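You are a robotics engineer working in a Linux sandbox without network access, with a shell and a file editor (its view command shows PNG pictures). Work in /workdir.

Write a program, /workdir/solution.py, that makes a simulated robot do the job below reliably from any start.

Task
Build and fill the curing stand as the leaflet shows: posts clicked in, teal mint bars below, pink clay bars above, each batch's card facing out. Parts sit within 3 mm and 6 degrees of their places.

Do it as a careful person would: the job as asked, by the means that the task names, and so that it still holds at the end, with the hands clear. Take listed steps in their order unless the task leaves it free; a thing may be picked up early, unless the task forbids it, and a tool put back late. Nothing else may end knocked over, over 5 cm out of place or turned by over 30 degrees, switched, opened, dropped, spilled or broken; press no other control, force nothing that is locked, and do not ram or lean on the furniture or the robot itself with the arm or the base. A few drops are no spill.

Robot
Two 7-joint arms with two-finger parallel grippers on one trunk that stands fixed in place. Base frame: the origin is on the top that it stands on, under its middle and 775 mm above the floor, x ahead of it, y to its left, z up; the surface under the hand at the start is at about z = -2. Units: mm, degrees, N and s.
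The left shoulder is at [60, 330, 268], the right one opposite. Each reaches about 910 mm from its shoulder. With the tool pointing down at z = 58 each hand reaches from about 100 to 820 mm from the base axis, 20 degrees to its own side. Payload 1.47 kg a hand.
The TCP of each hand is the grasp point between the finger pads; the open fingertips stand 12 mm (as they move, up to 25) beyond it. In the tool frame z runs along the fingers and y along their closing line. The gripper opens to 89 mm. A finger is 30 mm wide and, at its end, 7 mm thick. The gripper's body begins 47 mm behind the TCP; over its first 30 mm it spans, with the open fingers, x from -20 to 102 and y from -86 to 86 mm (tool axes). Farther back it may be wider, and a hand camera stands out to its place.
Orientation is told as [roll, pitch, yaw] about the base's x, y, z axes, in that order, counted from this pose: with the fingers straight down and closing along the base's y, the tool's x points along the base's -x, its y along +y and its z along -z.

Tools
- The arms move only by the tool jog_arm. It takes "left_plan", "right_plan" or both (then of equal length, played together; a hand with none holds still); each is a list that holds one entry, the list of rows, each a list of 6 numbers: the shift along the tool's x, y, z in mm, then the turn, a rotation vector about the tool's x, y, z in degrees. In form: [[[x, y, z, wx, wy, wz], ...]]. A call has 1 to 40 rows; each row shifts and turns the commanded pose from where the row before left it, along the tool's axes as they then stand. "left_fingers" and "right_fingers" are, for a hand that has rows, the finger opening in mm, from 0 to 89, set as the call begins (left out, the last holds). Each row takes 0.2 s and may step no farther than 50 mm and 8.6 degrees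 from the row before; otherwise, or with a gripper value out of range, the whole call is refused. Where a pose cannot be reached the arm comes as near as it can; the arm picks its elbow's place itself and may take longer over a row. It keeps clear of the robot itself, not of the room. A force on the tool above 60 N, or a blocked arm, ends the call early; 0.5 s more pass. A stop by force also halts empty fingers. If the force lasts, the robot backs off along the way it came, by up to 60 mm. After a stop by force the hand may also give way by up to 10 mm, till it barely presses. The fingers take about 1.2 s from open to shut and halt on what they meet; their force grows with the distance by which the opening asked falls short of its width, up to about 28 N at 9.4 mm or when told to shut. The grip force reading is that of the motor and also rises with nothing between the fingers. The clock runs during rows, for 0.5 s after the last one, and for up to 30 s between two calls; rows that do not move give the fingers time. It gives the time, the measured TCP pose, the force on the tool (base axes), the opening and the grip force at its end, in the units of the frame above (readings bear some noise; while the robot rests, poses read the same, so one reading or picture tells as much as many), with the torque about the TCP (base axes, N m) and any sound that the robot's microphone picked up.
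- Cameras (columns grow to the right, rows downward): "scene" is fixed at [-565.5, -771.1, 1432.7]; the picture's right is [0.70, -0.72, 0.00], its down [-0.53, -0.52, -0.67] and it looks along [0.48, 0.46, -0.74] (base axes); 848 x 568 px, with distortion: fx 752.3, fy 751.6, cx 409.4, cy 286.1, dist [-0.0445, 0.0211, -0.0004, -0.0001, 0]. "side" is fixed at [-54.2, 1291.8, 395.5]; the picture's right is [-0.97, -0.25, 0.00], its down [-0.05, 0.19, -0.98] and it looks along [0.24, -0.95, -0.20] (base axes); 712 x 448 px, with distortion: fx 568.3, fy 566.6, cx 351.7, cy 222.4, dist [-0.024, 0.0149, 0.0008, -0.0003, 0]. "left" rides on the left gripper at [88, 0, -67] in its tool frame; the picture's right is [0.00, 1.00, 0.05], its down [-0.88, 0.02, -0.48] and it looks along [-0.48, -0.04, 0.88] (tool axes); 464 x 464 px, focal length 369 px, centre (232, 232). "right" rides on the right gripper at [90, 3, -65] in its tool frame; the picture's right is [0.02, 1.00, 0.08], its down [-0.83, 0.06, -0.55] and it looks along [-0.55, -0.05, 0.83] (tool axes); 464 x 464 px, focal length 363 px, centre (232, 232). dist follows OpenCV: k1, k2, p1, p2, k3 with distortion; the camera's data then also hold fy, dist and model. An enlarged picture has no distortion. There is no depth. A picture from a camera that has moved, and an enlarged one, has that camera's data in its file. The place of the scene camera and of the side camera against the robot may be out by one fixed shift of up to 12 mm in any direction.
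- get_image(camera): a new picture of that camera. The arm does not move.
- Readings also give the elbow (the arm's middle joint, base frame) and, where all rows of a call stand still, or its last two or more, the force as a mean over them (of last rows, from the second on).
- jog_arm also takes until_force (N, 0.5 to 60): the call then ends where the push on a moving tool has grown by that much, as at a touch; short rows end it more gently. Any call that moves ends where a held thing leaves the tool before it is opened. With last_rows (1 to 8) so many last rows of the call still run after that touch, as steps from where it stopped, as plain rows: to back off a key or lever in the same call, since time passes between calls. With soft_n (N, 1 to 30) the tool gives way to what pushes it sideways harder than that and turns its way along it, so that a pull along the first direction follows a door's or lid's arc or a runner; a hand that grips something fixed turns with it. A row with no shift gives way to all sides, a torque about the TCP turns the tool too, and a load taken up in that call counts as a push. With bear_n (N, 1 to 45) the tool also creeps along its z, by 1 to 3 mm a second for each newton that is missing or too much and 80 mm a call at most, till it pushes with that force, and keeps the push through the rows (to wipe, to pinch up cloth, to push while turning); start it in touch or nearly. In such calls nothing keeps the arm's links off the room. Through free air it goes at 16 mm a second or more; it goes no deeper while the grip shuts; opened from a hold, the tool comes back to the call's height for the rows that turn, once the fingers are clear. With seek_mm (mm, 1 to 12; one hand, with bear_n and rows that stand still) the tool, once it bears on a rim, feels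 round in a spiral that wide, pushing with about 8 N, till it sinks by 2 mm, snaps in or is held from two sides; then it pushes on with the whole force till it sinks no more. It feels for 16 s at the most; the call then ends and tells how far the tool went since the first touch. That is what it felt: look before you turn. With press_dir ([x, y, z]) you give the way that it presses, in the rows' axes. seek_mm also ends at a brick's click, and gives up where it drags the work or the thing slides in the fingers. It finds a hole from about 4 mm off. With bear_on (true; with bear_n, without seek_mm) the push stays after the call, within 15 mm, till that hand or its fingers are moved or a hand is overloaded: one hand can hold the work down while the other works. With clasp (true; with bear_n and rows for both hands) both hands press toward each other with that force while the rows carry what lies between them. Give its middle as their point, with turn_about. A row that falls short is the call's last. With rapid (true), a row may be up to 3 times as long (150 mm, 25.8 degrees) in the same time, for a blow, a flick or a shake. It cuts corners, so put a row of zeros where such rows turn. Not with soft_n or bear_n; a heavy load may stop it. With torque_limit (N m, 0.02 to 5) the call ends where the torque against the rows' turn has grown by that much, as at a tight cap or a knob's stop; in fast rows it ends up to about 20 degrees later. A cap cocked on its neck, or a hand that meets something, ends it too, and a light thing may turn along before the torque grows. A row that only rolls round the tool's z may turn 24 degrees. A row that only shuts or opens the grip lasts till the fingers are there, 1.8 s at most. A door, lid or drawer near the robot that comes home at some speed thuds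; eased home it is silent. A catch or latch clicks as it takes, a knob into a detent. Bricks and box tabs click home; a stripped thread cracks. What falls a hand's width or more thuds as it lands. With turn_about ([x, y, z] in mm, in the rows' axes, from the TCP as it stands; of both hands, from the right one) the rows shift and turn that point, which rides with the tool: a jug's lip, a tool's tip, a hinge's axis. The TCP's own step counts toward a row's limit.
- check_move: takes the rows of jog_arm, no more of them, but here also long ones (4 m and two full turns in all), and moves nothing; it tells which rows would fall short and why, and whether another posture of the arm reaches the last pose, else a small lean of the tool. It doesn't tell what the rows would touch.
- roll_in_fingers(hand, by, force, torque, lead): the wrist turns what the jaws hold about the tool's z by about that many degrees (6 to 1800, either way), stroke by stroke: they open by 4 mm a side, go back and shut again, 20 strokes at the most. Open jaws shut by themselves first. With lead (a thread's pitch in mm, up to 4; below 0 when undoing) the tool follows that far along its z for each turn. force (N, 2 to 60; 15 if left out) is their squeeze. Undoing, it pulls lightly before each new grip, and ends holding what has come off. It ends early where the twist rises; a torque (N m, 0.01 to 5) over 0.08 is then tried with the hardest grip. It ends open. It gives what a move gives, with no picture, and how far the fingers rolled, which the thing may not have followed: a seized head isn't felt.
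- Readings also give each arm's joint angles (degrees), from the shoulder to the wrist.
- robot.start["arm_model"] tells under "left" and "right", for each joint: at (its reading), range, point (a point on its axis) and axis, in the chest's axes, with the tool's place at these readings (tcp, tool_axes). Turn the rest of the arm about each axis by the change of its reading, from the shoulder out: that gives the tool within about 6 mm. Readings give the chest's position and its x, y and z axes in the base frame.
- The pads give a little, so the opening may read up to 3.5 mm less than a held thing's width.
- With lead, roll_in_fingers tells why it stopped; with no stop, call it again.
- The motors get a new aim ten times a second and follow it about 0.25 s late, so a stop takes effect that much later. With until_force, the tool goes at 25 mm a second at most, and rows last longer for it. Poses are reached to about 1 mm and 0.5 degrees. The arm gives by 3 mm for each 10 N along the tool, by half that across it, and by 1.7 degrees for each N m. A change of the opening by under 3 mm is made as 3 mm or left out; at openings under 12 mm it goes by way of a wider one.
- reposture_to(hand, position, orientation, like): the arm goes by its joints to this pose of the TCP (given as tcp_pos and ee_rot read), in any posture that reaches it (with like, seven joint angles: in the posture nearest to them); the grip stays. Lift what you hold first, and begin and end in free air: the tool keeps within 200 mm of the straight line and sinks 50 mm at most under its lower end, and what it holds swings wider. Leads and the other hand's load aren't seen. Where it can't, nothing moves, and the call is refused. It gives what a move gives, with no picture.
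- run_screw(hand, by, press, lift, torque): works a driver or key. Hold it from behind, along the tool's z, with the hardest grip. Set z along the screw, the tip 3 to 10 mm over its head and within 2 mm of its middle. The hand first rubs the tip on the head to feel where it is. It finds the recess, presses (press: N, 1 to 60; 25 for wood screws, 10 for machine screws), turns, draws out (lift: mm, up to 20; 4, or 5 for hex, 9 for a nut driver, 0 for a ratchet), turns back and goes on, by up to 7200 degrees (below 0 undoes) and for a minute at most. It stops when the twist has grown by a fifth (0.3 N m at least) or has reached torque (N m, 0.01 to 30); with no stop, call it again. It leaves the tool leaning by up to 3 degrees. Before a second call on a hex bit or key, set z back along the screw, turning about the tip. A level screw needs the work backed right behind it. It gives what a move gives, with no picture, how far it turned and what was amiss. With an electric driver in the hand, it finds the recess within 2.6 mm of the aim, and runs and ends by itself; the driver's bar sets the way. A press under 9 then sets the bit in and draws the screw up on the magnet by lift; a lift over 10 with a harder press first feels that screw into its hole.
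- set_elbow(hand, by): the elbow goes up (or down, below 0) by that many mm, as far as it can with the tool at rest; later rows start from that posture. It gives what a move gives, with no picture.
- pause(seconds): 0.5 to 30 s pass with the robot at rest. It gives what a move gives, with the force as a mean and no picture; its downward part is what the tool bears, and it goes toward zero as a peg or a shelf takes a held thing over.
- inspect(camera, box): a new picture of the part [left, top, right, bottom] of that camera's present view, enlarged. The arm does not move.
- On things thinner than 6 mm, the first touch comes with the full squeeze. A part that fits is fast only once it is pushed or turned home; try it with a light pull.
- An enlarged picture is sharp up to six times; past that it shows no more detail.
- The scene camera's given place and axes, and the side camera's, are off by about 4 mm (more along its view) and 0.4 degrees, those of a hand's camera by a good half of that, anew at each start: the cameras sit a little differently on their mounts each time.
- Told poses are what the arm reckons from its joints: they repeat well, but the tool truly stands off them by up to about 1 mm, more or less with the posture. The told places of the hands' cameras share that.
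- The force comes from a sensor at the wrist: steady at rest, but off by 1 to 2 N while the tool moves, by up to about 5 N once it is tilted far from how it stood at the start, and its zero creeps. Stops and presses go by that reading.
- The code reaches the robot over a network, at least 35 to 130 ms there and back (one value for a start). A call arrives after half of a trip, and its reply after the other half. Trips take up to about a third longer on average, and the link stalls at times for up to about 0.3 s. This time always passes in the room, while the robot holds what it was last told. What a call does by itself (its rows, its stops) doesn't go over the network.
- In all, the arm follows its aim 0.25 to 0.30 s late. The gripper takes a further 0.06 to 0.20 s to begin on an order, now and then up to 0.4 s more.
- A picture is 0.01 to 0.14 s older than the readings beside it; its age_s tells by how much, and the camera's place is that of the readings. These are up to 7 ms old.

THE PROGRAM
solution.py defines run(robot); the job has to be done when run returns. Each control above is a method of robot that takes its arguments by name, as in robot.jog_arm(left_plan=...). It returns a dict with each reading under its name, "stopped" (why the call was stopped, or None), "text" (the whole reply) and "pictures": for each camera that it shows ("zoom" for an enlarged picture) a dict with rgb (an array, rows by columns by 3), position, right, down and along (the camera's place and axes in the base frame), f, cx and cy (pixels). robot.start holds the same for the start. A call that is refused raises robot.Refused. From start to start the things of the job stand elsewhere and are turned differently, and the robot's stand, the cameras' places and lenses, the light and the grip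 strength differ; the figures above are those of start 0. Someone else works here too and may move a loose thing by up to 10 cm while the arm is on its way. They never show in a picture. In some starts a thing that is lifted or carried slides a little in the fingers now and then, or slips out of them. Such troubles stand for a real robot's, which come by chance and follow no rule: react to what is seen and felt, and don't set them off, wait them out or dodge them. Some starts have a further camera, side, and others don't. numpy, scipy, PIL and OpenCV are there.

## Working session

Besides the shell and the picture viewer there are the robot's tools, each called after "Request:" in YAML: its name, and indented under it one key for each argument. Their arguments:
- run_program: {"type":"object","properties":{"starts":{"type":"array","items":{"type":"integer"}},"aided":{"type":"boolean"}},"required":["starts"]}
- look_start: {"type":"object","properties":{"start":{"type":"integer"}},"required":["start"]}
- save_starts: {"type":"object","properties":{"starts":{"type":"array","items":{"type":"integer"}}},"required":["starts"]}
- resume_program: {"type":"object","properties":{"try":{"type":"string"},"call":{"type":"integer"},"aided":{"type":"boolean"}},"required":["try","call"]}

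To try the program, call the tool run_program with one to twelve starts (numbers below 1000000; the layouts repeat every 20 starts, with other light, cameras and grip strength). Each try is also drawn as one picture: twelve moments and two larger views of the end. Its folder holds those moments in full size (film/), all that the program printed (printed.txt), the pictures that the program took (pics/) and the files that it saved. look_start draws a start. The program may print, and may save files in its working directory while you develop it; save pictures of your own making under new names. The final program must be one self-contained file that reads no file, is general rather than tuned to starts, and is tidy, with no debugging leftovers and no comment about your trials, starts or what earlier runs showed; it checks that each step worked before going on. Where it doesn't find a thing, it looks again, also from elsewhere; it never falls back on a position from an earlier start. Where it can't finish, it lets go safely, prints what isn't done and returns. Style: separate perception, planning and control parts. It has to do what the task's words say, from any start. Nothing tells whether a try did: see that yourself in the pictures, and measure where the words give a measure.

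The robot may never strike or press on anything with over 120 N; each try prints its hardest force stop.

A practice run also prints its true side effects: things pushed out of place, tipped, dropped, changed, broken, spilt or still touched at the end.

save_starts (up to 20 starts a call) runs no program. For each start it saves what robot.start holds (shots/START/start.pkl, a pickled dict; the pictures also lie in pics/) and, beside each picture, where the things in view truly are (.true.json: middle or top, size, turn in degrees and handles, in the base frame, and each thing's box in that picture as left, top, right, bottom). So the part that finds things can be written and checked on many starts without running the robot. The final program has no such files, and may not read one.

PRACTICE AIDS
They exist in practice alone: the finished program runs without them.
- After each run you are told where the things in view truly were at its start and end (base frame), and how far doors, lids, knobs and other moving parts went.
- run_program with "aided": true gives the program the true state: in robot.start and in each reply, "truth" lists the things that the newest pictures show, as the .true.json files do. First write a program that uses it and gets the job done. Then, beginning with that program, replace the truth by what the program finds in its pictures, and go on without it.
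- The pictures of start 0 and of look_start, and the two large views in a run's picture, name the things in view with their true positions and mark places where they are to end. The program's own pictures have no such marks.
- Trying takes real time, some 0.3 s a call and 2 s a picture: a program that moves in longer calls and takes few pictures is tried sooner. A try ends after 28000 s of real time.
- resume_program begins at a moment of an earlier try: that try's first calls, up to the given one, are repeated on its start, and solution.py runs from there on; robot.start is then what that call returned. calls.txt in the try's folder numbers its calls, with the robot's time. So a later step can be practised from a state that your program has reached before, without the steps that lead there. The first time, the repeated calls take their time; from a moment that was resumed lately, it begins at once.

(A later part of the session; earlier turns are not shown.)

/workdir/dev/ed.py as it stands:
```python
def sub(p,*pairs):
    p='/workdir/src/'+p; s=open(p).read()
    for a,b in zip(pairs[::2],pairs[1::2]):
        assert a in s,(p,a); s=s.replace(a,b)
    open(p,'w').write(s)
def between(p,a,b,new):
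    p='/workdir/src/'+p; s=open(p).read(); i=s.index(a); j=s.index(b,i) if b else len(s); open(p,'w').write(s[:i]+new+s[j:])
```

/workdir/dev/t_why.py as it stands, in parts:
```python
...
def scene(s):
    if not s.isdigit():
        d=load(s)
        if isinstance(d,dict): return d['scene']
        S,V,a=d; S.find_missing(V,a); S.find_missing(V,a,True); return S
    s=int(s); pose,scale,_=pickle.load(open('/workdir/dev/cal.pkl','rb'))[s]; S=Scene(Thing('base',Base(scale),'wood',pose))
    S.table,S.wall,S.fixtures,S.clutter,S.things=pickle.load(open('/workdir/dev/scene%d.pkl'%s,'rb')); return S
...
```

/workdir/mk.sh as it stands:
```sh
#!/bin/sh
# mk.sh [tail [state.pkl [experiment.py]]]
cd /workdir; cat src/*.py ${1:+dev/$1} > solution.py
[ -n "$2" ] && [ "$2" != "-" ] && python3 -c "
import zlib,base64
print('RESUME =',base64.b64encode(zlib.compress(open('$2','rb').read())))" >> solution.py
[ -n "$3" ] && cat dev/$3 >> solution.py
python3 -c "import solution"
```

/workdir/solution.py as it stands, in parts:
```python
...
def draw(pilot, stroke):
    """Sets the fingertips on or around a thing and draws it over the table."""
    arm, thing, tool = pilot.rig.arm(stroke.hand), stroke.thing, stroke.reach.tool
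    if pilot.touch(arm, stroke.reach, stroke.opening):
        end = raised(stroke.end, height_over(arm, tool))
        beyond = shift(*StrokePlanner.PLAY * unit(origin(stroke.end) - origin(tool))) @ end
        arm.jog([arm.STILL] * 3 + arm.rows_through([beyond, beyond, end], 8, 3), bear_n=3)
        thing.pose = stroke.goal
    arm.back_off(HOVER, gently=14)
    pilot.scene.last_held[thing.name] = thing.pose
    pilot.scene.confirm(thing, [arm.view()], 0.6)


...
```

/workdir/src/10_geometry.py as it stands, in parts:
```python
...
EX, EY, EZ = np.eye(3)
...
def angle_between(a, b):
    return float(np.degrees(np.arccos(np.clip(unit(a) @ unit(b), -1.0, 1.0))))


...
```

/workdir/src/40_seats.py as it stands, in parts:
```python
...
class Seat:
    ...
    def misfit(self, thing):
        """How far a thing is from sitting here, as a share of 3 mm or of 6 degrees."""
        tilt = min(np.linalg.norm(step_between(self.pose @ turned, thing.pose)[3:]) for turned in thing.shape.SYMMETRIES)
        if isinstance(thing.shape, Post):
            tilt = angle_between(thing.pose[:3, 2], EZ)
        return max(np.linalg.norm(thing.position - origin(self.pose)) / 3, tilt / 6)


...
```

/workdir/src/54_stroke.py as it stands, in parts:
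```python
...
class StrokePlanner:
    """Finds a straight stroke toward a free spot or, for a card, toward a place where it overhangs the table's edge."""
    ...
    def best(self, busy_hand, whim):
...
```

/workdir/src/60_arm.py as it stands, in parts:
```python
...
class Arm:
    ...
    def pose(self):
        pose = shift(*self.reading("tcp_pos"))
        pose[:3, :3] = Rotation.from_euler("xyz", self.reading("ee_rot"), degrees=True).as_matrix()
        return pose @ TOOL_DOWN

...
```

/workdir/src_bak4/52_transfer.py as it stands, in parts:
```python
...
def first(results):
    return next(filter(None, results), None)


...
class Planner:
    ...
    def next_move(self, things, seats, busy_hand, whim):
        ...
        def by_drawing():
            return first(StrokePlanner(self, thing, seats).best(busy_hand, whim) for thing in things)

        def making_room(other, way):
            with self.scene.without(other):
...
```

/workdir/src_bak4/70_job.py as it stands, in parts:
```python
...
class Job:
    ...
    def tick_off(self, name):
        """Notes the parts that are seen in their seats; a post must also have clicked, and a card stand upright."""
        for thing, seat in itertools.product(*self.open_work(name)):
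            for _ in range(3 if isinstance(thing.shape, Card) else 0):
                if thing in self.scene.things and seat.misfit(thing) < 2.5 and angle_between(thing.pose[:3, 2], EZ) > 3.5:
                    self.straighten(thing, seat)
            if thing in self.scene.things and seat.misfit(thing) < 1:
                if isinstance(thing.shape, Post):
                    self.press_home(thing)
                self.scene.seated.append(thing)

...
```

```bash
cd /workdir && grep -v "update\|bar 1 \|close .* bar\|rack\|touch_down" runs/036_start5/printed.txt | cut -c1-170 | head -190
```

```text
  saved s004
  searched 4 [476.6 425.2  39.3] False missing {'mint card': 1, 'clay card': 1}
  searched 4 [476.6 425.2  39.3] True missing {'clay card': 1}
  saved s011
  searched 4 [476.6 425.2  39.3] False missing {'clay card': 1}
  searched 4 [476.6 425.2  39.3] True missing {'clay card': 1}
  saved s030
  searched 10 None False missing {'post': 1, 'clay card': 1}
  searched 10 None True missing {}
TAKE mint bar right [264. -58.  25.] w23 slant 0 cost 0.7 call 276 t 432.4 real 127
   seat True [ 0.4 -0.2 -1.4 -0.1  0.2  0.2] F [ 0.1 -0.4 -0.2]
TAKE mint bar right [ 361. -119.   25.] w23 slant 0 cost 1.0 call 292 t 487.0 real 167
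   fit35 approach clay card 1 0.96 [ 0.5  0.1 -0.4 -0.   0.4 -0.1] err [ 0.1 -0.3  0.9] tilt 110
   seat True [ 0.4  0.2 -1.   0.2  0.3  0.2] F [0.1 0.5 0.3]
TAKE mint bar right [156. 191.  24.] w65 slant 0 cost 4.8 call 309 t 520.0 real 196
   seat True [-0.1  0.4 -0.5 -0.1  0.1  0.1] F [ 0.  -0.5  0.3]
TAKE mint bar left [384. 438.  25.] w23 slant 0 cost 0.9 call 325 t 550.0 real 224
   fit42 approach mint card 1 0.89 [ 0.2  0.1  0.3  0.  -0.4 -0. ] err [ 0.3  0.3 -0.1] tilt 90
   seat True [ 0.  -0.2 -1.7 -0.  -0.   0.1] F [ 0.2 -0.1  1. ]
TAKE mint bar left [561. 590.  25.] w23 slant 0 cost 2.4 call 342 t 586.4 real 255
   seat True [ 0.8 -0.  -1.7  0.1  0.1  0.1] F [0.3 0.1 1.1]
TAKE mint bar left [101. -28.  25.] w65 slant 10 cost 3.5 call 360 t 615.8 real 310
   seat True [ 0.   0.1 -0.8  0.1 -0.2 -0.1] F [0.1 0.3 1.1]
TAKE post left [407. 593. 122.] w15 slant 0 cost 1.6 call 376 t 644.8 real 353
   fit52 approach post 1 0.45 [ 2.9  3.   0.2  1.  -0.8 -2.9] 
   TROUBLE 380 the post is not where it was
Looking again: the post is not where it was.
  saved s057
  searched 4 [406.7 592.5  39.3] False missing {'post': 1}
  searched 4 [406.7 592.5  39.3] True missing {}
DRAW mint card left [411.  534.3   0.8] > [411.  704.3   0.3] turn -4 slant 0 call 396 t 688.2
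   touch touch rest [ 0.2  0.1 10.8] F [0.2 0.  1.3] w 60.1
   fit58 draw mint card 1 0.95 [ 0.7 -0.4 -2.2 -0.  -0.   0. ] err [ 0.7 -0.3 -0.3] tilt 90
DRAW mint card left [408.7 703.7   0.7] > [402.2 727.8   0.3] turn 0 slant 0 call 404 t 716.9
   touch touch rest [ 0.7  0.3 10.8] F [0.3 0.  1.4] w 60.1
   fit59 draw mint card 1 0.96 [-0.1 -0.5 -0.4  0.   0.2  0. ] err [-0.2  0.9 -0.2] tilt 90
DRAW mint card left [401.8 727.9   0.8] > [358.5 752.9   0.3] turn 0 slant 0 call 412 t 740.8
   touch touch rest [-0.   0.3 10.1] F [0.5 0.  1.6] w 27.9
   fit60 draw mint card 1 0.96 [ 5.2 -0.3  9.7  0.   1.3  0. ] err [-0.   0.8 -0.4] tilt 90
DRAW mint card left [368.  746.8   0.6] > [209.  797.6   0.3] turn 1 slant 0 call 420 t 762.5
   touch touch rest [ 0.2  0.2 10.7] F [0.3 0.1 0.9] w 44.0
   fit61 draw mint card 1 0.96 [ 4.6  0.1 -0.2 -0.  -0.2  0.1] err [-0.4  0.1 -0.9] tilt 90
TAKE mint card left [189. 794.   0.] w2 slant 58 cost 17.9 call 428 t 788.0 real 478
   fit62 approach mint card 2 0.97 [-0.2 -1.  -0.1  0.1 -0.3  0.1] 
   close mint card 0.79 needed 0.85 LOW
   fit63 approach mint card 1 0.94 [ 0.2 -0.7  0.4  0.1  0.2  0. ] err [-0.1  0.2  0.9] tilt 90
   fit64 put mint card 1 0.84 [ 3.9 -0.2  1.9 -0.3 -2.7 -0.2] err [ 0.7 -0.9 -1. ] tilt 8
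   touch seat_card rest [0.4 0.6 7.9] F [0.5 0.2 1.5] w 1.9
   touch dip rest [1.  1.  5.1] F [0.7 0.2 0.9] w 1.9
   touch seat_card rest [0.3 0.3 5.5] F [0.8 0.2 1.3] w 1.9
   press 1 Fz 1 side 1 True
   seat True [-0.6  0.8 -2.2  0.1 -0.   0.1] F [ 1.9 -0.7  0.8]
   fit65 leave mint card 1 0.85 [ 0.1  0.4  0.3  1.2  0.1 -0.2] err [ 0.3  0.  -0.6] tilt 0
TAKE post left [467. 473.  95.] w15 slant 0 cost 0.0 call 468 t 850.8 real 541
   fit66 approach post 1 0.87 [-0.4 -0.7 -0.3 -0.1  0.  -4.7] 
   fit67 approach post 1 0.65 [-1.7  0.   0.5 -0.6 -0.   0.2] 
   close post 0.88 needed 0.75 
   fit68 put post 1 0.80 [-0.1 -0.3  0.2  0.2 -0.2  0. ] 
   seat True [-0.7  0.5 -1.1  0.1  0.3  0.1] F [0.9 0.2 1.3]
   touch touch rest [ 0.5 -0.6 12.2] F [0.8 0.2 1.5] w 0.0
   !! jog_arm 491 None ['heard: snap']
   press 4 Fz 15 side 1 True
TAKE post left [457. -46.  95.] w15 slant 0 cost 0.6 call 493 t 895.0 real 576
   fit69 approach post 1 0.79 [-0.4 -0.1 -0.3 -0.   0.1  0.8] 
   fit70 approach post 1 0.84 [-0.9 -0.5 -0.7  0.1  0.2 -7.3] 
   close post 0.82 needed 0.67 
   fit71 put post 1 0.83 [ 0.1 -0.2  0.3 -0.3  0.4 -0. ] 
   seat True [ 0.1  0.5 -1.7 -0.1 -0.2 -0.2] F [0.7 0.2 1.7]
   touch touch rest [ 0.2 -0.1 12.4] F [0.8 0.3 1.7] w 0.0
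   !! jog_arm 516 None ['heard: snap']
   press 5 Fz 18 side 1 True
TAKE post right [ 453. -111.   94.] w15 slant 0 cost 1.7 call 518 t 940.4 real 614
   fit72 approach post 1 0.78 [-0.8 -1.3 -0.9 -0.1  0.2 -4.3] 
   close post 0.81 needed 0.66 
   fit73 put post 1 0.78 [-0.1 -0.4  1.   0.2 -1.1 -0. ] 
   !! jog_arm 534 stopped in row 3 (right hand): it sank and bears again, or is held from two sides; the commanded pose is now the measured one []
   seek ['the right tool went since the first touch: [-0.7, -2.5, -10.4]', 'stopped in row 3 (right hand): it sank and bears again, or is held from two sides; the command
   seat True [-0.7  2.3 -0.7  0.7  0.7 -0.2] F [-0.5  0.3  0.8]
   touch touch rest [ 0.4  0.2 12.2] F [-0.7  0.3  0.6] w 0.0
   !! jog_arm 547 None ['heard: snap']
   press 7 Fz 23 side 2 True
TAKE post left [491. 427.  28.] w15 slant 33 cost 10.7 call 549 t 1001.0 real 667
   fit74 approach post 1 0.75 [-0.6 -0.  -0.6  0.2  0.  -0. ] 
   close post 0.62 needed 0.63 LOW
   fit75 approach post 1 0.75 [-0.2 -0.1  0.1 -0.1 -0.   0. ] 
   fit76 put post 1 0.76 [-0.4  0.6 -0.4  0.6 -0.9  0.2] 
   seat True [-0.7 -0.2 -0.6 -0.  -0.   0.1] F [1.6 0.7 1.5]
   touch touch rest [ 0.3  0.  12.4] F [0.6 0.8 1.2] w 0.0
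   !! jog_arm 579 None ['heard: snap']
   press 6 Fz 25 side 1 True
  saved s089
  searched 4 [414.4 192.2  39.3] False missing {}
  searched 4 [414.4 192.2  39.3] True missing {}
TAKE upper shelf right [279. 179.  -1.] w37 slant 0 cost 4.4 call 597 t 1085.5 real 738
   fit90 approach upper shelf 1 0.88 [ 0.5  0.6  0.3  0.   0.  -0.1] err [ 0.6  0.1 -0.1] tilt 0
   close upper shelf 0.85 needed 0.76 
   fit91 put upper shelf 1 0.85 [ 0.5  0.4  0.4  0.2 -0.   0. ] err [0.1 0.3 0.2] tilt 0
   seat True [ 0.1  0.7 -0.8 -0.2  0.1  0. ] F [-0.9  0.1 -0.4]
   fit92 leave upper shelf 1 0.82 [-0.3  0.   0.4 -0.   0.  -0.1] err [ 0.1 -0.3 -0.9] tilt 0
TAKE clay bar left [356. 555.  25.] w65 slant 0 cost 0.6 call 617 t 1124.8 real 771
   seat True [ 0.5  0.6 -0.8 -0.1  0.  -0.1] F [0.6 0.5 0.5]
TAKE clay bar left [340. 683.  25.] w65 slant 0 cost 0.1 call 636 t 1164.6 real 806
   seat True [ 0.2 -0.4 -0.6 -0.1 -0.1  0.3] F [0.9 0.5 0.5]
TAKE clay bar left [ 122. -106.   25.] w23 slant 0 cost 0.3 call 652 t 1197.7 real 834
   seat True [ 1.1  0.3 -1.1 -0.  -0.5 -0.1] F [0.  0.8 0.3]
TAKE clay bar right [ 318. -242.   25.] w23 slant 0 cost 2.9 call 668 t 1225.7 real 859
   fit103 approach clay card 1 0.93 [ 0.2  0.1  0.2  0.  -0.3  0.1] err [-0.1 -0.4  1. ] tilt 110
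   seat True [ 0.2 -0.  -1.8  0.1 -0.   0.2] F [-0.7  0.   0. ]
TAKE clay bar right [ 211. -288.   24.] w65 slant 20 cost 10.3 call 686 t 1262.8 real 892
   seat True [-0.2 -0.3 -1.1  0.   0.3 -0. ] F [-0.8  1.  -0.1]
TAKE clay bar left [193. 386.  24.] w65 slant 30 cost 10.0 call 705 t 1298.8 real 924
   seat True [ 0.6  0.1 -0.5 -0.  -0.2 -0.1] F [ 0.8  1.2 -0.1]
DRAW clay card left [ 379.9 -188.4    8. ] > [ 354.9 -231.7    0.3] turn 9 slant 0 call 723 t 1335.0
   touch touch rest [ 0.2 -0.1 11.3] F [0.3 0.9 0.6] w 27.9
   fit113 draw clay card 1 0.01 [-4.1  0.  -2.8 -0.   1.8  0. ] err [-21.2 -33.3  -0.7] tilt 90
  saved s114
  searched 4 [ 374.1 -232.6   39.3] False missing {'clay card': 1}
  searched 4 [ 374.1 -232.6   39.3] True missing {}
DRAW clay card left [ 378.3 -194.1    0.9] > [ 352.4 -290.7    0.3] turn 3 slant 0 call 750 t 1386.7
   touch touch rest [ 0.2 -0.6 10.8] F [0.2 0.9 0.5] w 60.1
   fit115 draw clay card 1 0.30 [ 4.6 -0.  -3.  -0.  -2.6 -0. ] err [ -1.7 -26.6  -0.8] tilt 90
  saved s116
  searched 4 [ 371.7 -291.5   39.3] False missing {'clay card': 1}
  searched 4 [ 371.7 -291.5   39.3] True missing {}
DRAW clay card right [ 357.1 -267.4    1.2] > [ 521.3 -311.4    0.3] turn 3 slant 0 call 779 t 1450.6
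   touch touch rest [ 0.3 -0.5 10.6] F [-1.   0.3  0.5] w 44.0
   fit117 draw clay card 1 0.00 [-1.6 -0.   0.5  0.   2.5  0. ] err [ 65.8 -16.5  -0.7] tilt 90
  saved s118
  searched 4 [ 540.6 -312.2   39.3] False missing {'clay card': 1}
  searched 4 [ 540.6 -312.2   39.3] True missing {}
DRAW clay card right [ 454.7 -293.9    0.8] > [ 467.6 -342.2    0.3] turn -1 slant 0 call 804 t 1502.4
   touch touch rest [ 0.6 -0.1 10.5] F [-0.5  0.3 -0.1] w 60.1
   fit119 draw clay card 1 0.96 [-11.    0.8   3.7   0.   -2.8  -0. ] err [-0.6 -0.1  0. ] tilt 90
DRAW clay card right [ 464.4 -330.1    1. ] > [ 512.7 -343.1    0.3] turn 3 slant 0 call 812 t 1528.2
   touch touch rest [ 0.4 -0.7 10.6] F [-0.7  0.2  0.3] w 44.0
   fit120 draw clay card 1 0.96 [-2.5 -0.3 -0.   0.   0.1  0.1] err [-0.2  0.4 -1.1] tilt 90
DRAW clay card right [ 512.8 -340.6   -0.1] > [ 490.8 -404.9    0.3] turn -0 slant 0 call 820 t 1551.0
   touch touch rest [ 0.4 -0.2 10.6] F [-0.8  0.2  0.1] w 60.1
   fit121 draw clay card 1 0.47 [-4.2  0.  -6.9 -0.   2.4 -0. ] err [ -0.1 -11.8  -0.7] tilt 90
  saved s122
  searched 4 [ 510.1 -405.7   39.3] False missing {'clay card': 1}
  searched 4 [ 510.1 -405.7   39.3] True missing {}
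DRAW clay card right [ 497.4 -389.5    1.2] > [ 520.1 -406.1    0.3] turn -2 slant 0 call 845 t 1594.3
   touch touch rest [ 0.6 -0.7  9.6] F [-0.5  0.3  0. ] w 27.9
   fit123 draw clay card 1 0.96 [-4.1  0.4  4.4 -0.   0.3 -0. ] err [-0.2  0.1 -0.3] tilt 90
TAKE clay card right [ 535. -403.    1.] w2 slant 58 cost 18.6 call 853 t 1622.6 real 1202
   fit124 approach clay card 2 0.97 [ 0.3  0.8  0.3 -0.   0.   0. ] 
   close clay card 0.93 needed 0.85 
   fit125 put clay card 1 0.00 [-0.  0. -0.  0.  0.  0.] err [ 0.9 -3.3 -1.4] tilt 9
   touch seat_card rest [-0.7  0.2  8.5] F [-0.6  0.5  0.5] w 1.9
   touch seat_card rest [-0.1  0.4  5.9] F [-0.5  0.3  0.4] w 1.9
   press 1 Fz 0 side 1 True
   seat True [ 4.7  0.4 -3.9 -0.2 -0.  -0.1] F [-0.4  0.3  0.2]
   fit126 leave clay card 1 0.85 [-4.   0.1  0.3 -0.2  1.4 -0. ] err [-0.3  4.9 -4.3] tilt 10
DRAW clay card right [368.7 197.9 127.7] > [320.4 185.   18.6] turn 0 slant 0 call 895 t 1687.0
   touch touch rest [ 0.7 -0.4 19.1] F [-0.4  0.4  0.5] w 28.5
   fit127 draw clay card 1 0.33 [-1.6 23.  -1.4 -3.   0.7 -0.6] err [ -24.6   -7.7 -114.9] tilt 10
  saved s135
  searched 4 [320.4 185.   39.3] False missing {'clay card': 1}
  searched 4 [320.4 185.   39.3] True missing {}
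DRAW clay card right [368.9 193.1 132.9] > [320.7 180.2  18.6] turn -2 slant 0 call 921 t 1735.5
   touch touch rest [ 0.7 -0.2 12.8] F [-0.4  0.1  0.6] w 28.5
   fit136 draw clay card 1 0.34 [-2.4 -0.9  0.7 27.6 -0.1 -0. ] err [ -38.6  -14.7 -114.9] tilt 10
  saved s144
  searched 4 [320.7 180.2  39.3] False missing {'clay card': 1}
  searched 4 [320.7 180.2  39.3] True missing {}
DRAW clay card right [369.3 192.6 132. ] > [319.3 192.6  18.6] turn 0 slant 0 call 949 t 1795.7
   touch touch rest [ 0.5  0.2 13.7] F [-0.4  0.2  0.4] w 28.5
   fit145 draw clay card 1 0.34 [ 1.4 -1.   0.8 30.5 -0.1 -0.5] err [ -40.9    1.8 -115.3] tilt 12
  saved s153
  searched 4 [319.3 192.6  39.3] False missing {'clay card': 1}
  searched 4 [319.3 192.6  39.3] True missing {}
   touch touch rest [ 0.3  0.3 10.2] F [-0.6 -0.1  0.8] w 0.0
   fit154 straighten clay card 1 0.86 [-0.9  1.   4.9  2.4  9.3 -0.6] err [0.5 0.2 0.1] tilt 10
   touch touch rest [ 0.4  0.2 10.8] F [-0.3  0.4  0.6] w 0.0
   fit155 straighten clay card 1 0.80 [ 0.1  0.3  0.5  2.7 -0.  -0. ] err [-0.2  0.4 -0.1] tilt 3
  saved s164
  searched 4 [414.4 192.2  39.3] False missing {}
  searched 4 [414.4 192.2  39.3] True missing {}
The stand is built and filled.
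TILTS [('upper shelf', 0), ('mint soap bar', 0), ('mint card', 0), ('clay soap bar', 0), ('clay card', 3), ('shelf post', 0)]
END t 1937.5 real 1517 cpu 192
                                                                                                                                                                          
```

```bash
cd /workdir && python3 - <<'E'
exec(open('/workdir/dev/ed.py').read())
sub('70_job.py','''                if thing in self.scene.things and seat.misfit(thing) < 2.5 and angle_between(thing.pose[:3, 2], EZ) > 3.5:
''','''                askew = seat.misfit(thing) >= 1 or angle_between(thing.pose[:3, 2], EZ) > 3.5
                if thing in self.scene.things and seat.misfit(thing) < 3.5 and askew:
''','8, 3), bear_n=3)','8, 3), bear_n=5)')
sub('52_transfer.py','''            return first(StrokePlanner(self, thing, seats).best(busy_hand, whim) for thing in things)
''','''            return first(StrokePlanner(self, thing, seats).best(busy_hand, whim) for thing in things
                         if all(seat.misfit(thing) > 4 for seat in seats))
''')
E
./mk.sh tail_log.py && cat dev/sum.py
```

```text
import sys,re,glob
for d in sorted((x for a in sys.argv[1:] for x in glob.glob('/workdir/runs/%s*'%a)),key=lambda x:(x.split('_')[0],int(x.split('start')[1]))):
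    print('==',d.split('/')[-1]); take=''; last=[]
    for l in open(d+'/printed.txt'):
        l=re.sub(r' +',' ',l.rstrip()).replace('-0.','0.') if False else re.sub(r' +',' ',l.rstrip())
        if not l.strip(): continue
        show=True
        if l.startswith('TAKE'): take=l; show=False
        elif l.startswith(' fit'):
            m=re.match(r' fit\d+ (\w+) ([a-z ]+) (\d+) (-?[\d.]+) \[(.*?)\](?: err \[(.*?)\] tilt (\d+))?',l); r=float(m[4]); st=[abs(float(x)) for x in m[5].split()]
            e=max([abs(float(x)) for x in m[6].split()]) if m[6] else 0
            show=m[1]!='update' and (r<.55 or max(st[:5])>5 or e>2.2 or (m[1]=='leave' and m[7] and 177>int(m[7])>3))
        elif l.startswith(' close'): show='LOW' in l and float(l.split()[-4])<0.5
        elif l.startswith(' seek'): show=False
        elif l.startswith(' press'): show=int(l.split()[5])>7
        elif l.startswith(' rack'): show=max(abs(float(x)) for x in l[l.index('[')+1:l.index(']')].split())>1.8
        elif l.startswith(' touch'): show='take' in l
        elif l.startswith(' seat'): show='False' in l or abs(float(l[l.index('[')+1:].split()[2]))>3
        elif l.startswith(' !!'): show="['heard: snap']" not in l and 'it sank' not in l
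        elif l.startswith(' searched'): show='missing {}' not in l
        elif l.startswith((' saved','SCENE','Looking again')): show=False
        if show:
            if take and not l.startswith(('END','The st')): print(take[:take.index(' t ')]); take=''
            key=re.sub(r'[-\d.]+','',l)
            if last[-12:].count(key)<2: print(l[:160].replace('; the commanded pose is now the measured one',''))
            last.append(key)
```

Request:
run_program:
  starts: [101,102,104,106,108,111,115,117]

```text
start 101: the program ran to its end; ended at 1003 s after 578 calls; force stops 0; side effects: none; picture: runs/037_start101/film.png
truly, at the start (base frame, mm): upper shelf middle [123.0, 1.0, 3.0], turned -96.0 degrees; mint soap bar middle [186.0, 247.0, 21.0], turned -71.0 degrees; mint soap bar middle [213.0, -384.0, 21.0], turned 105.0 degrees; mint soap bar middle [369.0, 450.0, 21.0], turned 1.0 degrees; mint soap bar middle [217.0, 403.0, 21.0], turned -87.0 degrees; mint soap bar middle [330.0, 152.0, 21.0], turned 18.0 degrees; mint soap bar middle [401.0, -286.0, 21.0], turned -161.0 degrees; mint card middle [470.0, 444.0, 19.0], turned -92.0 degrees; clay soap bar middle [320.0, 33.0, 21.0], turned -17.0 degrees; clay soap bar middle [520.0, 540.0, 21.0], turned 49.0 degrees; clay soap bar middle [305.0, -374.0, 21.0], turned -30.0 degrees; clay soap bar middle [404.0, 261.0, 21.0], turned 76.0 degrees; clay soap bar middle [287.0, -50.0, 21.0], turned -36.0 degrees; clay soap bar middle [572.0, -246.0, 21.0], turned 48.0 degrees; clay card middle [440.0, -393.0, 19.0], turned -92.0 degrees; shelf post middle [507.0, 281.0, 60.0], turned -92.0 degrees
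truly, at the end (base frame, mm): upper shelf middle [437.0, 26.0, 125.0], turned -92.0 degrees; mint soap bar middle [443.0, -42.0, 49.0], turned -92.0 degrees; mint soap bar middle [447.0, 48.0, 49.0], turned 88.0 degrees; mint soap bar middle [450.0, 138.0, 49.0], turned 88.0 degrees; mint soap bar middle [445.0, 2.0, 49.0], turned 88.0 degrees; mint soap bar middle [448.0, 94.0, 49.0], turned 88.0 degrees; mint soap bar middle [442.0, -87.0, 49.0], turned -92.0 degrees; mint card middle [393.0, 27.0, 34.0], turned -92.0 degrees; clay soap bar middle [445.0, 48.0, 157.0], turned -92.0 degrees; clay soap bar middle [447.0, 93.0, 157.0], turned -92.0 degrees; clay soap bar middle [442.0, -42.0, 157.0], turned -92.0 degrees; clay soap bar middle [445.0, 2.0, 157.0], turned -92.0 degrees; clay soap bar middle [448.0, 139.0, 157.0], turned 88.0 degrees; clay soap bar middle [440.0, -88.0, 157.0], turned 88.0 degrees; clay card middle [394.0, 27.0, 141.0], turned -92.0 degrees; shelf post middle [420.0, 181.0, 71.0], turned 57.0 degrees

start 102: the program ran to its end; ended at 978 s after 571 calls; force stops 0; side effects: none; picture: runs/037_start102/film.png
truly, at the start (base frame, mm): upper shelf middle [247.0, 91.0, 4.0], turned -45.0 degrees; mint soap bar middle [638.0, -335.0, 23.0], turned 40.0 degrees; mint soap bar middle [589.0, 508.0, 23.0], turned 180.0 degrees; mint soap bar middle [308.0, 404.0, 23.0], turned -118.0 degrees; mint soap bar middle [203.0, 297.0, 23.0], turned 178.0 degrees; mint soap bar middle [496.0, -269.0, 23.0], turned -163.0 degrees; mint soap bar middle [326.0, 339.0, 23.0], turned -127.0 degrees; mint card middle [481.0, 434.0, 20.0], turned -86.0 degrees; clay soap bar middle [288.0, -133.0, 23.0], turned 135.0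 degrees; clay soap bar middle [400.0, -277.0, 23.0], turned -51.0 degrees; clay soap bar middle [209.0, -332.0, 23.0], turned 99.0 degrees; clay soap bar middle [388.0, 523.0, 23.0], turned 114.0 degrees; clay soap bar middle [478.0, -389.0, 23.0], turned 51.0 degrees; clay soap bar middle [441.0, 284.0, 23.0], turned 71.0 degrees; clay card middle [530.0, -355.0, 20.0], turned -86.0 degrees; shelf post middle [544.0, 305.0, 62.0], turned -98.0 degrees
truly, at the end (base frame, mm): upper shelf middle [488.0, 38.0, 128.0], turned -86.0 degrees; mint soap bar middle [502.0, -72.0, 51.0], turned 93.0 degrees; mint soap bar middle [488.0, 150.0, 51.0], turned -86.0 degrees; mint soap bar middle [492.0, 106.0, 51.0], turned 94.0 degrees; mint soap bar middle [497.0, 16.0, 51.0], turned -86.0 degrees; mint soap bar middle [499.0, -28.0, 51.0], turned 94.0 degrees; mint soap bar middle [494.0, 61.0, 51.0], turned 94.0 degrees; mint card middle [446.0, 35.0, 35.0], turned -86.0 degrees; clay soap bar middle [498.0, 16.0, 159.0], turned -86.0 degrees; clay soap bar middle [503.0, -74.0, 159.0], turned -86.0 degrees; clay soap bar middle [495.0, 61.0, 159.0], turned -87.0 degrees; clay soap bar middle [489.0, 149.0, 159.0], turned 94.0 degrees; clay soap bar middle [500.0, -29.0, 159.0], turned -86.0 degrees; clay soap bar middle [491.0, 105.0, 159.0], turned 94.0 degrees; clay card middle [446.0, 35.0, 143.0], turned -86.0 degrees; shelf post middle [455.0, 188.0, 72.0], turned -132.0 degrees

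start 104: the program ran to its end; ended at 941 s after 549 calls; force stops 0; side effects: none; picture: runs/037_start104/film.png
truly, at the start (base frame, mm): upper shelf middle [220.0, 89.0, 9.0], turned -71.0 degrees; mint soap bar middle [302.0, 381.0, 25.0], turned -36.0 degrees; mint soap bar middle [323.0, 490.0, 25.0], turned 91.0 degrees; mint soap bar middle [379.0, 428.0, 25.0], turned 2.0 degrees; mint soap bar middle [441.0, -45.0, 25.0], turned 83.0 degrees; mint soap bar middle [399.0, -335.0, 25.0], turned -58.0 degrees; mint soap bar middle [105.0, -189.0, 25.0], turned -7.0 degrees; mint card middle [439.0, 529.0, 23.0], turned -94.0 degrees; clay soap bar middle [568.0, 582.0, 25.0], turned -87.0 degrees; clay soap bar middle [237.0, 380.0, 25.0], turned -174.0 degrees; clay soap bar middle [243.0, -145.0, 25.0], turned -151.0 degrees; clay soap bar middle [507.0, -162.0, 25.0], turned 167.0 degrees; clay soap bar middle [325.0, -119.0, 25.0], turned 75.0 degrees; clay soap bar middle [547.0, 432.0, 25.0], turned 5.0 degrees; clay card middle [380.0, -226.0, 23.0], turned -94.0 degrees; shelf post middle [469.0, 383.0, 61.0], turned -94.0 degrees
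truly, at the end (base frame, mm): upper shelf middle [394.0, 152.0, 120.0], turned -94.0 degrees; mint soap bar middle [399.0, 133.0, 51.0], turned -94.0 degrees; mint soap bar middle [405.0, 209.0, 51.0], turned -95.0 degrees; mint soap bar middle [407.0, 247.0, 51.0], turned -94.0 degrees; mint soap bar middle [396.0, 95.0, 51.0], turned 85.0 degrees; mint soap bar middle [392.0, 58.0, 51.0], turned 85.0 degrees; mint soap bar middle [402.0, 171.0, 51.0], turned -96.0 degrees; mint card middle [356.0, 156.0, 37.0], turned -95.0 degrees; clay soap bar middle [400.0, 132.0, 149.0], turned -94.0 degrees; clay soap bar middle [397.0, 94.0, 149.0], turned 86.0 degrees; clay soap bar middle [406.0, 208.0, 149.0], turned 86.0 degrees; clay soap bar middle [394.0, 57.0, 149.0], turned 86.0 degrees; clay soap bar middle [403.0, 170.0, 149.0], turned -95.0 degrees; clay soap bar middle [408.0, 246.0, 149.0], turned 86.0 degrees; clay card middle [356.0, 155.0, 134.0], turned -95.0 degrees; shelf post middle [436.0, 280.0, 70.0], turned 106.0 degrees

start 106: the program ran to its end; ended at 982 s after 555 calls; force stops 0; side effects: none; picture: runs/037_start106/film.png
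truly, at the start (base frame, mm): upper shelf middle [196.0, 61.0, 2.0], turned 83.0 degrees; mint soap bar middle [349.0, -247.0, 19.0], turned -113.0 degrees; mint soap bar middle [205.0, 393.0, 19.0], turned -154.0 degrees; mint soap bar middle [333.0, 503.0, 19.0], turned 37.0 degrees; mint soap bar middle [212.0, 322.0, 19.0], turned -62.0 degrees; mint soap bar middle [369.0, 298.0, 19.0], turned -177.0 degrees; mint soap bar middle [88.0, 464.0, 19.0], turned -23.0 degrees; mint card middle [389.0, 454.0, 17.0], turned -90.0 degrees; clay soap bar middle [288.0, 270.0, 19.0], turned -66.0 degrees; clay soap bar middle [277.0, -181.0, 19.0], turned -126.0 degrees; clay soap bar middle [503.0, -254.0, 19.0], turned 103.0 degrees; clay soap bar middle [290.0, -352.0, 19.0], turned 48.0 degrees; clay soap bar middle [153.0, -206.0, 19.0], turned -91.0 degrees; clay soap bar middle [460.0, -355.0, 19.0], turned 36.0 degrees; clay card middle [391.0, -324.0, 17.0], turned -90.0 degrees; shelf post middle [435.0, 306.0, 56.0], turned -90.0 degrees
truly, at the end (base frame, mm): upper shelf middle [373.0, 66.0, 119.0], turned -90.0 degrees; mint soap bar middle [380.0, -35.0, 46.0], turned 90.0 degrees; mint soap bar middle [380.0, 6.0, 46.0], turned 90.0 degrees; mint soap bar middle [379.0, 165.0, 46.0], turned -90.0 degrees; mint soap bar middle [380.0, 85.0, 46.0], turned 90.0 degrees; mint soap bar middle [379.0, 126.0, 46.0], turned -90.0 degrees; mint soap bar middle [380.0, 45.0, 46.0], turned 90.0 degrees; mint card middle [334.0, 65.0, 31.0], turned -90.0 degrees; clay soap bar middle [381.0, 45.0, 149.0], turned 90.0 degrees; clay soap bar middle [381.0, 86.0, 149.0], turned 91.0 degrees; clay soap bar middle [381.0, 5.0, 149.0], turned -90.0 degrees;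 clay soap bar middle [380.0, 166.0, 149.0], turned -90.0 degrees; clay soap bar middle [381.0, 125.0, 149.0], turned -90.0 degrees; clay soap bar middle [381.0, -34.0, 149.0], turned -90.0 degrees; clay card middle [335.0, 65.0, 134.0], turned -90.0 degrees; shelf post middle [353.0, -71.0, 67.0], turned -143.0 degrees

start 108: the program ran to its end; ended at 1152 s after 704 calls; force stops 1, the hardest at 62 N; side effects: none; picture: runs/037_start108/film.png
truly, at the start (base frame, mm): upper shelf middle [259.0, 40.0, 1.0], turned 111.0 degrees; mint soap bar middle [236.0, 344.0, 17.0], turned -108.0 degrees; mint soap bar middle [432.0, 517.0, 17.0], turned -177.0 degrees; mint soap bar middle [258.0, -413.0, 17.0], turned 119.0 degrees; mint soap bar middle [498.0, 222.0, 17.0], turned 71.0 degrees; mint soap bar middle [272.0, 259.0, 17.0], turned -50.0 degrees; mint soap bar middle [650.0, 331.0, 17.0], turned -105.0 degrees; mint card middle [456.0, 428.0, 15.0], turned -90.0 degrees; clay soap bar middle [199.0, -285.0, 17.0], turned -3.0 degrees; clay soap bar middle [404.0, -299.0, 17.0], turned 138.0 degrees; clay soap bar middle [310.0, -222.0, 17.0], turned -13.0 degrees; clay soap bar middle [402.0, 369.0, 17.0], turned -145.0 degrees; clay soap bar middle [569.0, -370.0, 17.0], turned -127.0 degrees; clay soap bar middle [426.0, -225.0, 3.0], turned -179.0 degrees; clay card middle [461.0, -393.0, 15.0], turned -90.0 degrees; shelf post middle [502.0, 293.0, 53.0], turned -73.0 degrees
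truly, at the end (base frame, mm): upper shelf middle [440.0, 17.0, 114.0], turned -89.0 degrees; mint soap bar middle [450.0, -97.0, 43.0], turned 90.0 degrees; mint soap bar middle [448.0, 133.0, 43.0], turned -90.0 degrees; mint soap bar middle [449.0, -51.0, 43.0], turned 91.0 degrees; mint soap bar middle [449.0, -6.0, 43.0], turned 91.0 degrees; mint soap bar middle [449.0, 87.0, 43.0], turned 91.0 degrees; mint soap bar middle [448.0, 40.0, 43.0], turned 90.0 degrees; mint card middle [396.0, 17.0, 29.0], turned -90.0 degrees; clay soap bar middle [448.0, 41.0, 143.0], turned -89.0 degrees; clay soap bar middle [450.0, -97.0, 143.0], turned 91.0 degrees; clay soap bar middle [447.0, 86.0, 143.0], turned 91.0 degrees; clay soap bar middle [447.0, 133.0, 143.0], turned -90.0 degrees; clay soap bar middle [449.0, -52.0, 143.0], turned 91.0 degrees; clay soap bar middle [450.0, -6.0, 143.0], turned 91.0 degrees; clay card middle [398.0, 17.0, 128.0], turned -89.0 degrees; shelf post middle [416.0, 174.0, 63.0], turned 14.0 degrees

start 111: the program ran to its end; ended at 981 s after 591 calls; force stops 0; side effects: none; picture: runs/037_start111/film.png
truly, at the start (base frame, mm): upper shelf middle [228.0, 114.0, 6.0], turned 57.0 degrees; mint soap bar middle [403.0, 718.0, 25.0], turned 165.0 degrees; mint soap bar middle [419.0, -79.0, 25.0], turned 46.0 degrees; mint soap bar middle [469.0, 394.0, 25.0], turned 107.0 degrees; mint soap bar middle [234.0, -169.0, 25.0], turned -81.0 degrees; mint soap bar middle [326.0, -93.0, 25.0], turned 93.0 degrees; mint soap bar middle [62.0, 511.0, 25.0], turned 12.0 degrees; mint card middle [445.0, 619.0, 22.0], turned -87.0 degrees; clay soap bar middle [631.0, -200.0, 25.0], turned 121.0 degrees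; clay soap bar middle [628.0, 703.0, 25.0], turned 41.0 degrees; clay soap bar middle [702.0, 445.0, 25.0], turned -20.0 degrees; clay soap bar middle [322.0, 530.0, 25.0], turned 168.0 degrees; clay soap bar middle [275.0, -261.0, 25.0], turned -146.0 degrees; clay soap bar middle [651.0, -87.0, 25.0], turned 105.0 degrees; clay card middle [494.0, -241.0, 22.0], turned -87.0 degrees; shelf post middle [485.0, 482.0, 66.0], turned -97.0 degrees
truly, at the end (base frame, mm): upper shelf middle [451.0, 188.0, 135.0], turned -87.0 degrees; mint soap bar middle [454.0, 300.0, 54.0], turned 93.0 degrees; mint soap bar middle [466.0, 76.0, 54.0], turned -87.0 degrees; mint soap bar middle [458.0, 211.0, 54.0], turned 93.0 degrees; mint soap bar middle [456.0, 256.0, 54.0], turned -87.0 degrees; mint soap bar middle [463.0, 121.0, 54.0], turned 93.0 degrees; mint soap bar middle [462.0, 165.0, 54.0], turned 93.0 degrees; mint card middle [408.0, 185.0, 38.0], turned -87.0 degrees; clay soap bar middle [464.0, 77.0, 167.0], turned 93.0 degrees; clay soap bar middle [457.0, 212.0, 167.0], turned -87.0 degrees; clay soap bar middle [462.0, 121.0, 167.0], turned 93.0 degrees; clay soap bar middle [453.0, 300.0, 167.0], turned -87.0 degrees; clay soap bar middle [455.0, 255.0, 167.0], turned -87.0 degrees; clay soap bar middle [461.0, 165.0, 167.0], turned 93.0 degrees; clay card middle [408.0, 185.0, 151.0], turned -87.0 degrees; shelf post middle [481.0, 343.0, 77.0], turned 2.0 degrees

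start 115: the program ran to its end; ended at 955 s after 554 calls; force stops 0; side effects: none; picture: runs/037_start115/film.png
truly, at the start (base frame, mm): upper shelf middle [337.0, -36.0, 7.0], turned 89.0 degrees; mint soap bar middle [352.0, 434.0, 25.0], turned -168.0 degrees; mint soap bar middle [634.0, 313.0, 25.0], turned 4.0 degrees; mint soap bar middle [778.0, 368.0, 25.0], turned -28.0 degrees; mint soap bar middle [422.0, -260.0, 25.0], turned -7.0 degrees; mint soap bar middle [309.0, 286.0, 25.0], turned 101.0 degrees; mint soap bar middle [338.0, -305.0, 25.0], turned -28.0 degrees; mint card middle [533.0, 418.0, 23.0], turned -96.0 degrees; clay soap bar middle [26.0, -200.0, 25.0], turned -112.0 degrees; clay soap bar middle [369.0, 178.0, 25.0], turned 126.0 degrees; clay soap bar middle [584.0, -363.0, 25.0], turned 80.0 degrees; clay soap bar middle [177.0, -298.0, 25.0], turned 92.0 degrees; clay soap bar middle [457.0, 316.0, 25.0], turned 32.0 degrees; clay soap bar middle [252.0, -320.0, 25.0], turned -61.0 degrees; clay card middle [449.0, -413.0, 23.0], turned -96.0 degrees; shelf post middle [567.0, 254.0, 64.0], turned -96.0 degrees
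truly, at the end (base frame, mm): upper shelf middle [473.0, 5.0, 129.0], turned -96.0 degrees; mint soap bar middle [492.0, 112.0, 53.0], turned 85.0 degrees; mint soap bar middle [482.0, 24.0, 53.0], turned 84.0 degrees; mint soap bar middle [487.0, 69.0, 53.0], turned 84.0 degrees; mint soap bar middle [469.0, -105.0, 53.0], turned 84.0 degrees; mint soap bar middle [474.0, -61.0, 53.0], turned -96.0 degrees; mint soap bar middle [479.0, -19.0, 53.0], turned -95.0 degrees; mint card middle [430.0, 8.0, 37.0], turned -96.0 degrees; clay soap bar middle [478.0, -18.0, 160.0], turned -96.0 degrees; clay soap bar middle [491.0, 112.0, 160.0], turned 84.0 degrees; clay soap bar middle [470.0, -104.0, 160.0], turned -96.0 degrees; clay soap bar middle [475.0, -60.0, 160.0], turned -96.0 degrees; clay soap bar middle [487.0, 68.0, 160.0], turned 84.0 degrees; clay soap bar middle [484.0, 26.0, 160.0], turned 84.0 degrees; clay card middle [433.0, 9.0, 144.0], turned -96.0 degrees; shelf post middle [466.0, 154.0, 74.0], turned -115.0 degrees

start 117: the program ran to its end; ended at 924 s after 550 calls; force stops 0; side effects: none; picture: runs/037_start117/film.png
truly, at the start (base frame, mm): upper shelf middle [218.0, 134.0, 4.0], turned 67.0 degrees; mint soap bar middle [318.0, 336.0, 23.0], turned 120.0 degrees; mint soap bar middle [109.0, -92.0, 23.0], turned -52.0 degrees; mint soap bar middle [307.0, 517.0, 23.0], turned -85.0 degrees; mint soap bar middle [268.0, -171.0, 23.0], turned 9.0 degrees; mint soap bar middle [395.0, 630.0, 23.0], turned 75.0 degrees; mint soap bar middle [351.0, -89.0, 23.0], turned 67.0 degrees; mint card middle [529.0, 514.0, 21.0], turned -95.0 degrees; clay soap bar middle [418.0, 327.0, 23.0], turned 116.0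 degrees; clay soap bar middle [404.0, -222.0, 23.0], turned -109.0 degrees; clay soap bar middle [357.0, 440.0, 23.0], turned -14.0 degrees; clay soap bar middle [534.0, 598.0, 23.0], turned -59.0 degrees; clay soap bar middle [177.0, -246.0, 23.0], turned -147.0 degrees; clay soap bar middle [600.0, -264.0, 23.0], turned -75.0 degrees; clay card middle [458.0, -310.0, 21.0], turned -95.0 degrees; shelf post middle [563.0, 352.0, 64.0], turned -95.0 degrees
truly, at the end (base frame, mm): upper shelf middle [475.0, 104.0, 132.0], turned -95.0 degrees; mint soap bar middle [478.0, 38.0, 52.0], turned -95.0 degrees; mint soap bar middle [482.0, 81.0, 52.0], turned -95.0 degrees; mint soap bar middle [493.0, 212.0, 52.0], turned 85.0 degrees; mint soap bar middle [485.0, 125.0, 52.0], turned -95.0 degrees; mint soap bar middle [489.0, 169.0, 52.0], turned 85.0 degrees; mint soap bar middle [474.0, -6.0, 52.0], turned -95.0 degrees; mint card middle [435.0, 108.0, 36.0], turned -95.0 degrees; clay soap bar middle [485.0, 125.0, 164.0], turned -94.0 degrees; clay soap bar middle [474.0, -5.0, 164.0], turned -95.0 degrees; clay soap bar middle [492.0, 212.0, 164.0], turned 85.0 degrees; clay soap bar middle [488.0, 169.0, 164.0], turned 85.0 degrees; clay soap bar middle [482.0, 81.0, 164.0], turned -94.0 degrees; clay soap bar middle [478.0, 38.0, 164.0], turned 85.0 degrees; clay card middle [433.0, 108.0, 148.0], turned -95.0 degrees; shelf post middle [466.0, 253.0, 75.0], turned -63.0 degrees
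```

```bash
cd /workdir && python3 dev/sum.py 037; grep -c "heard: snap" runs/037*/printed.txt
```

```text
== 037_start101
The stand is built and filled.
END t 1003.2 real 967 cpu 60
== 037_start102
TAKE mint bar left [588. 509. 22.] w71 slant 0 cost 1.6 call 106
 fit5 put mint bar 1 0.89 [-1. 0.1 -5.9 -0.1 -1.1 -0.1]
TAKE mint bar right [203. 298. 23.] w71 slant 10 cost 7.8 call 177
 REFUSED reposture_to 178 it found no way there; nothing moved
 REFUSED reposture_to 179 it found no way there; nothing moved
The stand is built and filled.
END t 977.8 real 916 cpu 56
== 037_start104
TAKE mint card left [439. 530. 2.] w2 slant 4 cost 3.6 call 204
 fit23 approach mint card 2 0.86 [-0.3 -1. 0.4 -6.6 -0. -0.1]
TAKE post right [ 429. -146. 101.] w14 slant 0 cost 1.7 call 313
 seat True [-1. -0.4 -4.2 -0.1 0.4 0.2] F [ 0.1 -0.3 1.8]
The stand is built and filled.
END t 941.3 real 911 cpu 59
== 037_start106
TAKE mint bar left [205. 394. 20.] w63 slant 20 cost 9.6 call 177
 fit23 put mint bar 1 0.54 [ 0.5 0.1 0.4 -0.1 -1.3 0. ]
The stand is built and filled.
END t 981.6 real 927 cpu 59
== 037_start108
 searched 18 None False missing {'post': 1}
 searched 18 None True missing {'post': 1}
TAKE mint bar right [ 258. -412. 16.] w73 slant 20 cost 5.1 call 212
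 rack [ 1.9 0.2 -0.1 -0. 0. -0. ] 0.89
TAKE mint card left [455. 428. -5.] w2 slant 1 cost 3.7 call 230
 fit43 approach post 2 0.50 [ 1.8 0.1 -1.7 -0.5 -0.1 0. ]
TAKE post left [501. 343. 94.] w17 slant 0 cost 0.0 call 266
 seat True [-0.4 -0.2 -4.3 -0.2 0.1 0.1] F [-0.2 0.2 0.6]
TAKE post left [502. 294. 93.] w17 slant 0 cost 0.0 call 296
 seat True [-1.3 -0.6 -3.8 -0.1 -0.2 -0. ] F [-0.4 0.3 0.9]
TAKE post right [ 506. -305. 93.] w17 slant 0 cost 0.6 call 323
DRAW post left [513.5 296.6 -5.3] > [500. 536.5 -2.4] turn -0 slant 0 call 354 t 560.2
 !! jog_arm 362 stopped in row 19 (left hand): the force on the tool passed its limit at 62 N (the readings are from after the stop); the commanded pose is now 
TAKE post left [500. 586. -2.] w17 slant 42 cost 10.8 call 364
 fit57 approach post 1 0.02 [-0. 1.2 1.7 -1.7 0. -0. ]
 TROUBLE 368 the post is not where it was
 searched 4 [499.7 585.8 30.1] False missing {'post': 1}
 searched 4 [499.7 585.8 30.1] True missing {'post': 1}
TAKE clay bar left [ 426. -225. 4.] w73 slant 55 cost 10.5 call 575
 !! jog_arm 587 stopped in row 8 (left hand): the held thing left the tool []
 TROUBLE 588 the clay bar slipped out of the fingers
TAKE clay bar left [ 419. -226. 3.] w73 slant 55 cost 9.8 call 606
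 REFUSED reposture_to 619 it found no way there; nothing moved
The stand is built and filled.
END t 1151.7 real 1097 cpu 116
== 037_start111
 searched 19 None False missing {'clay bar': 1}
 searched 19 None True missing {'clay bar': 1}
TAKE upper shelf right [219. 118. -7.] w24 slant 0 cost 2.6 call 384
 fit65 approach upper shelf 1 0.49 [ -7.6 -13.5 -11.9 1.5 4.3 0.1]
 TROUBLE 391 the upper shelf is not where it was
The stand is built and filled.
END t 980.8 real 963 cpu 90
== 037_start115
The stand is built and filled.
END t 954.6 real 925 cpu 65
== 037_start117
TAKE mint bar left [306. 517. 23.] w69 slant 0 cost 0.6 call 110
 fit6 put mint bar 1 0.91 [ -2.8 -0. -18.5 -0.1 0.4 0. ]
The stand is built and filled.
END t 924.2 real 860 cpu 55
runs/037_start101/printed.txt:4
runs/037_start102/printed.txt:4
runs/037_start104/printed.txt:4
runs/037_start106/printed.txt:4
runs/037_start108/printed.txt:4
runs/037_start111/printed.txt:4
runs/037_start115/printed.txt:4
runs/037_start117/printed.txt:4
```

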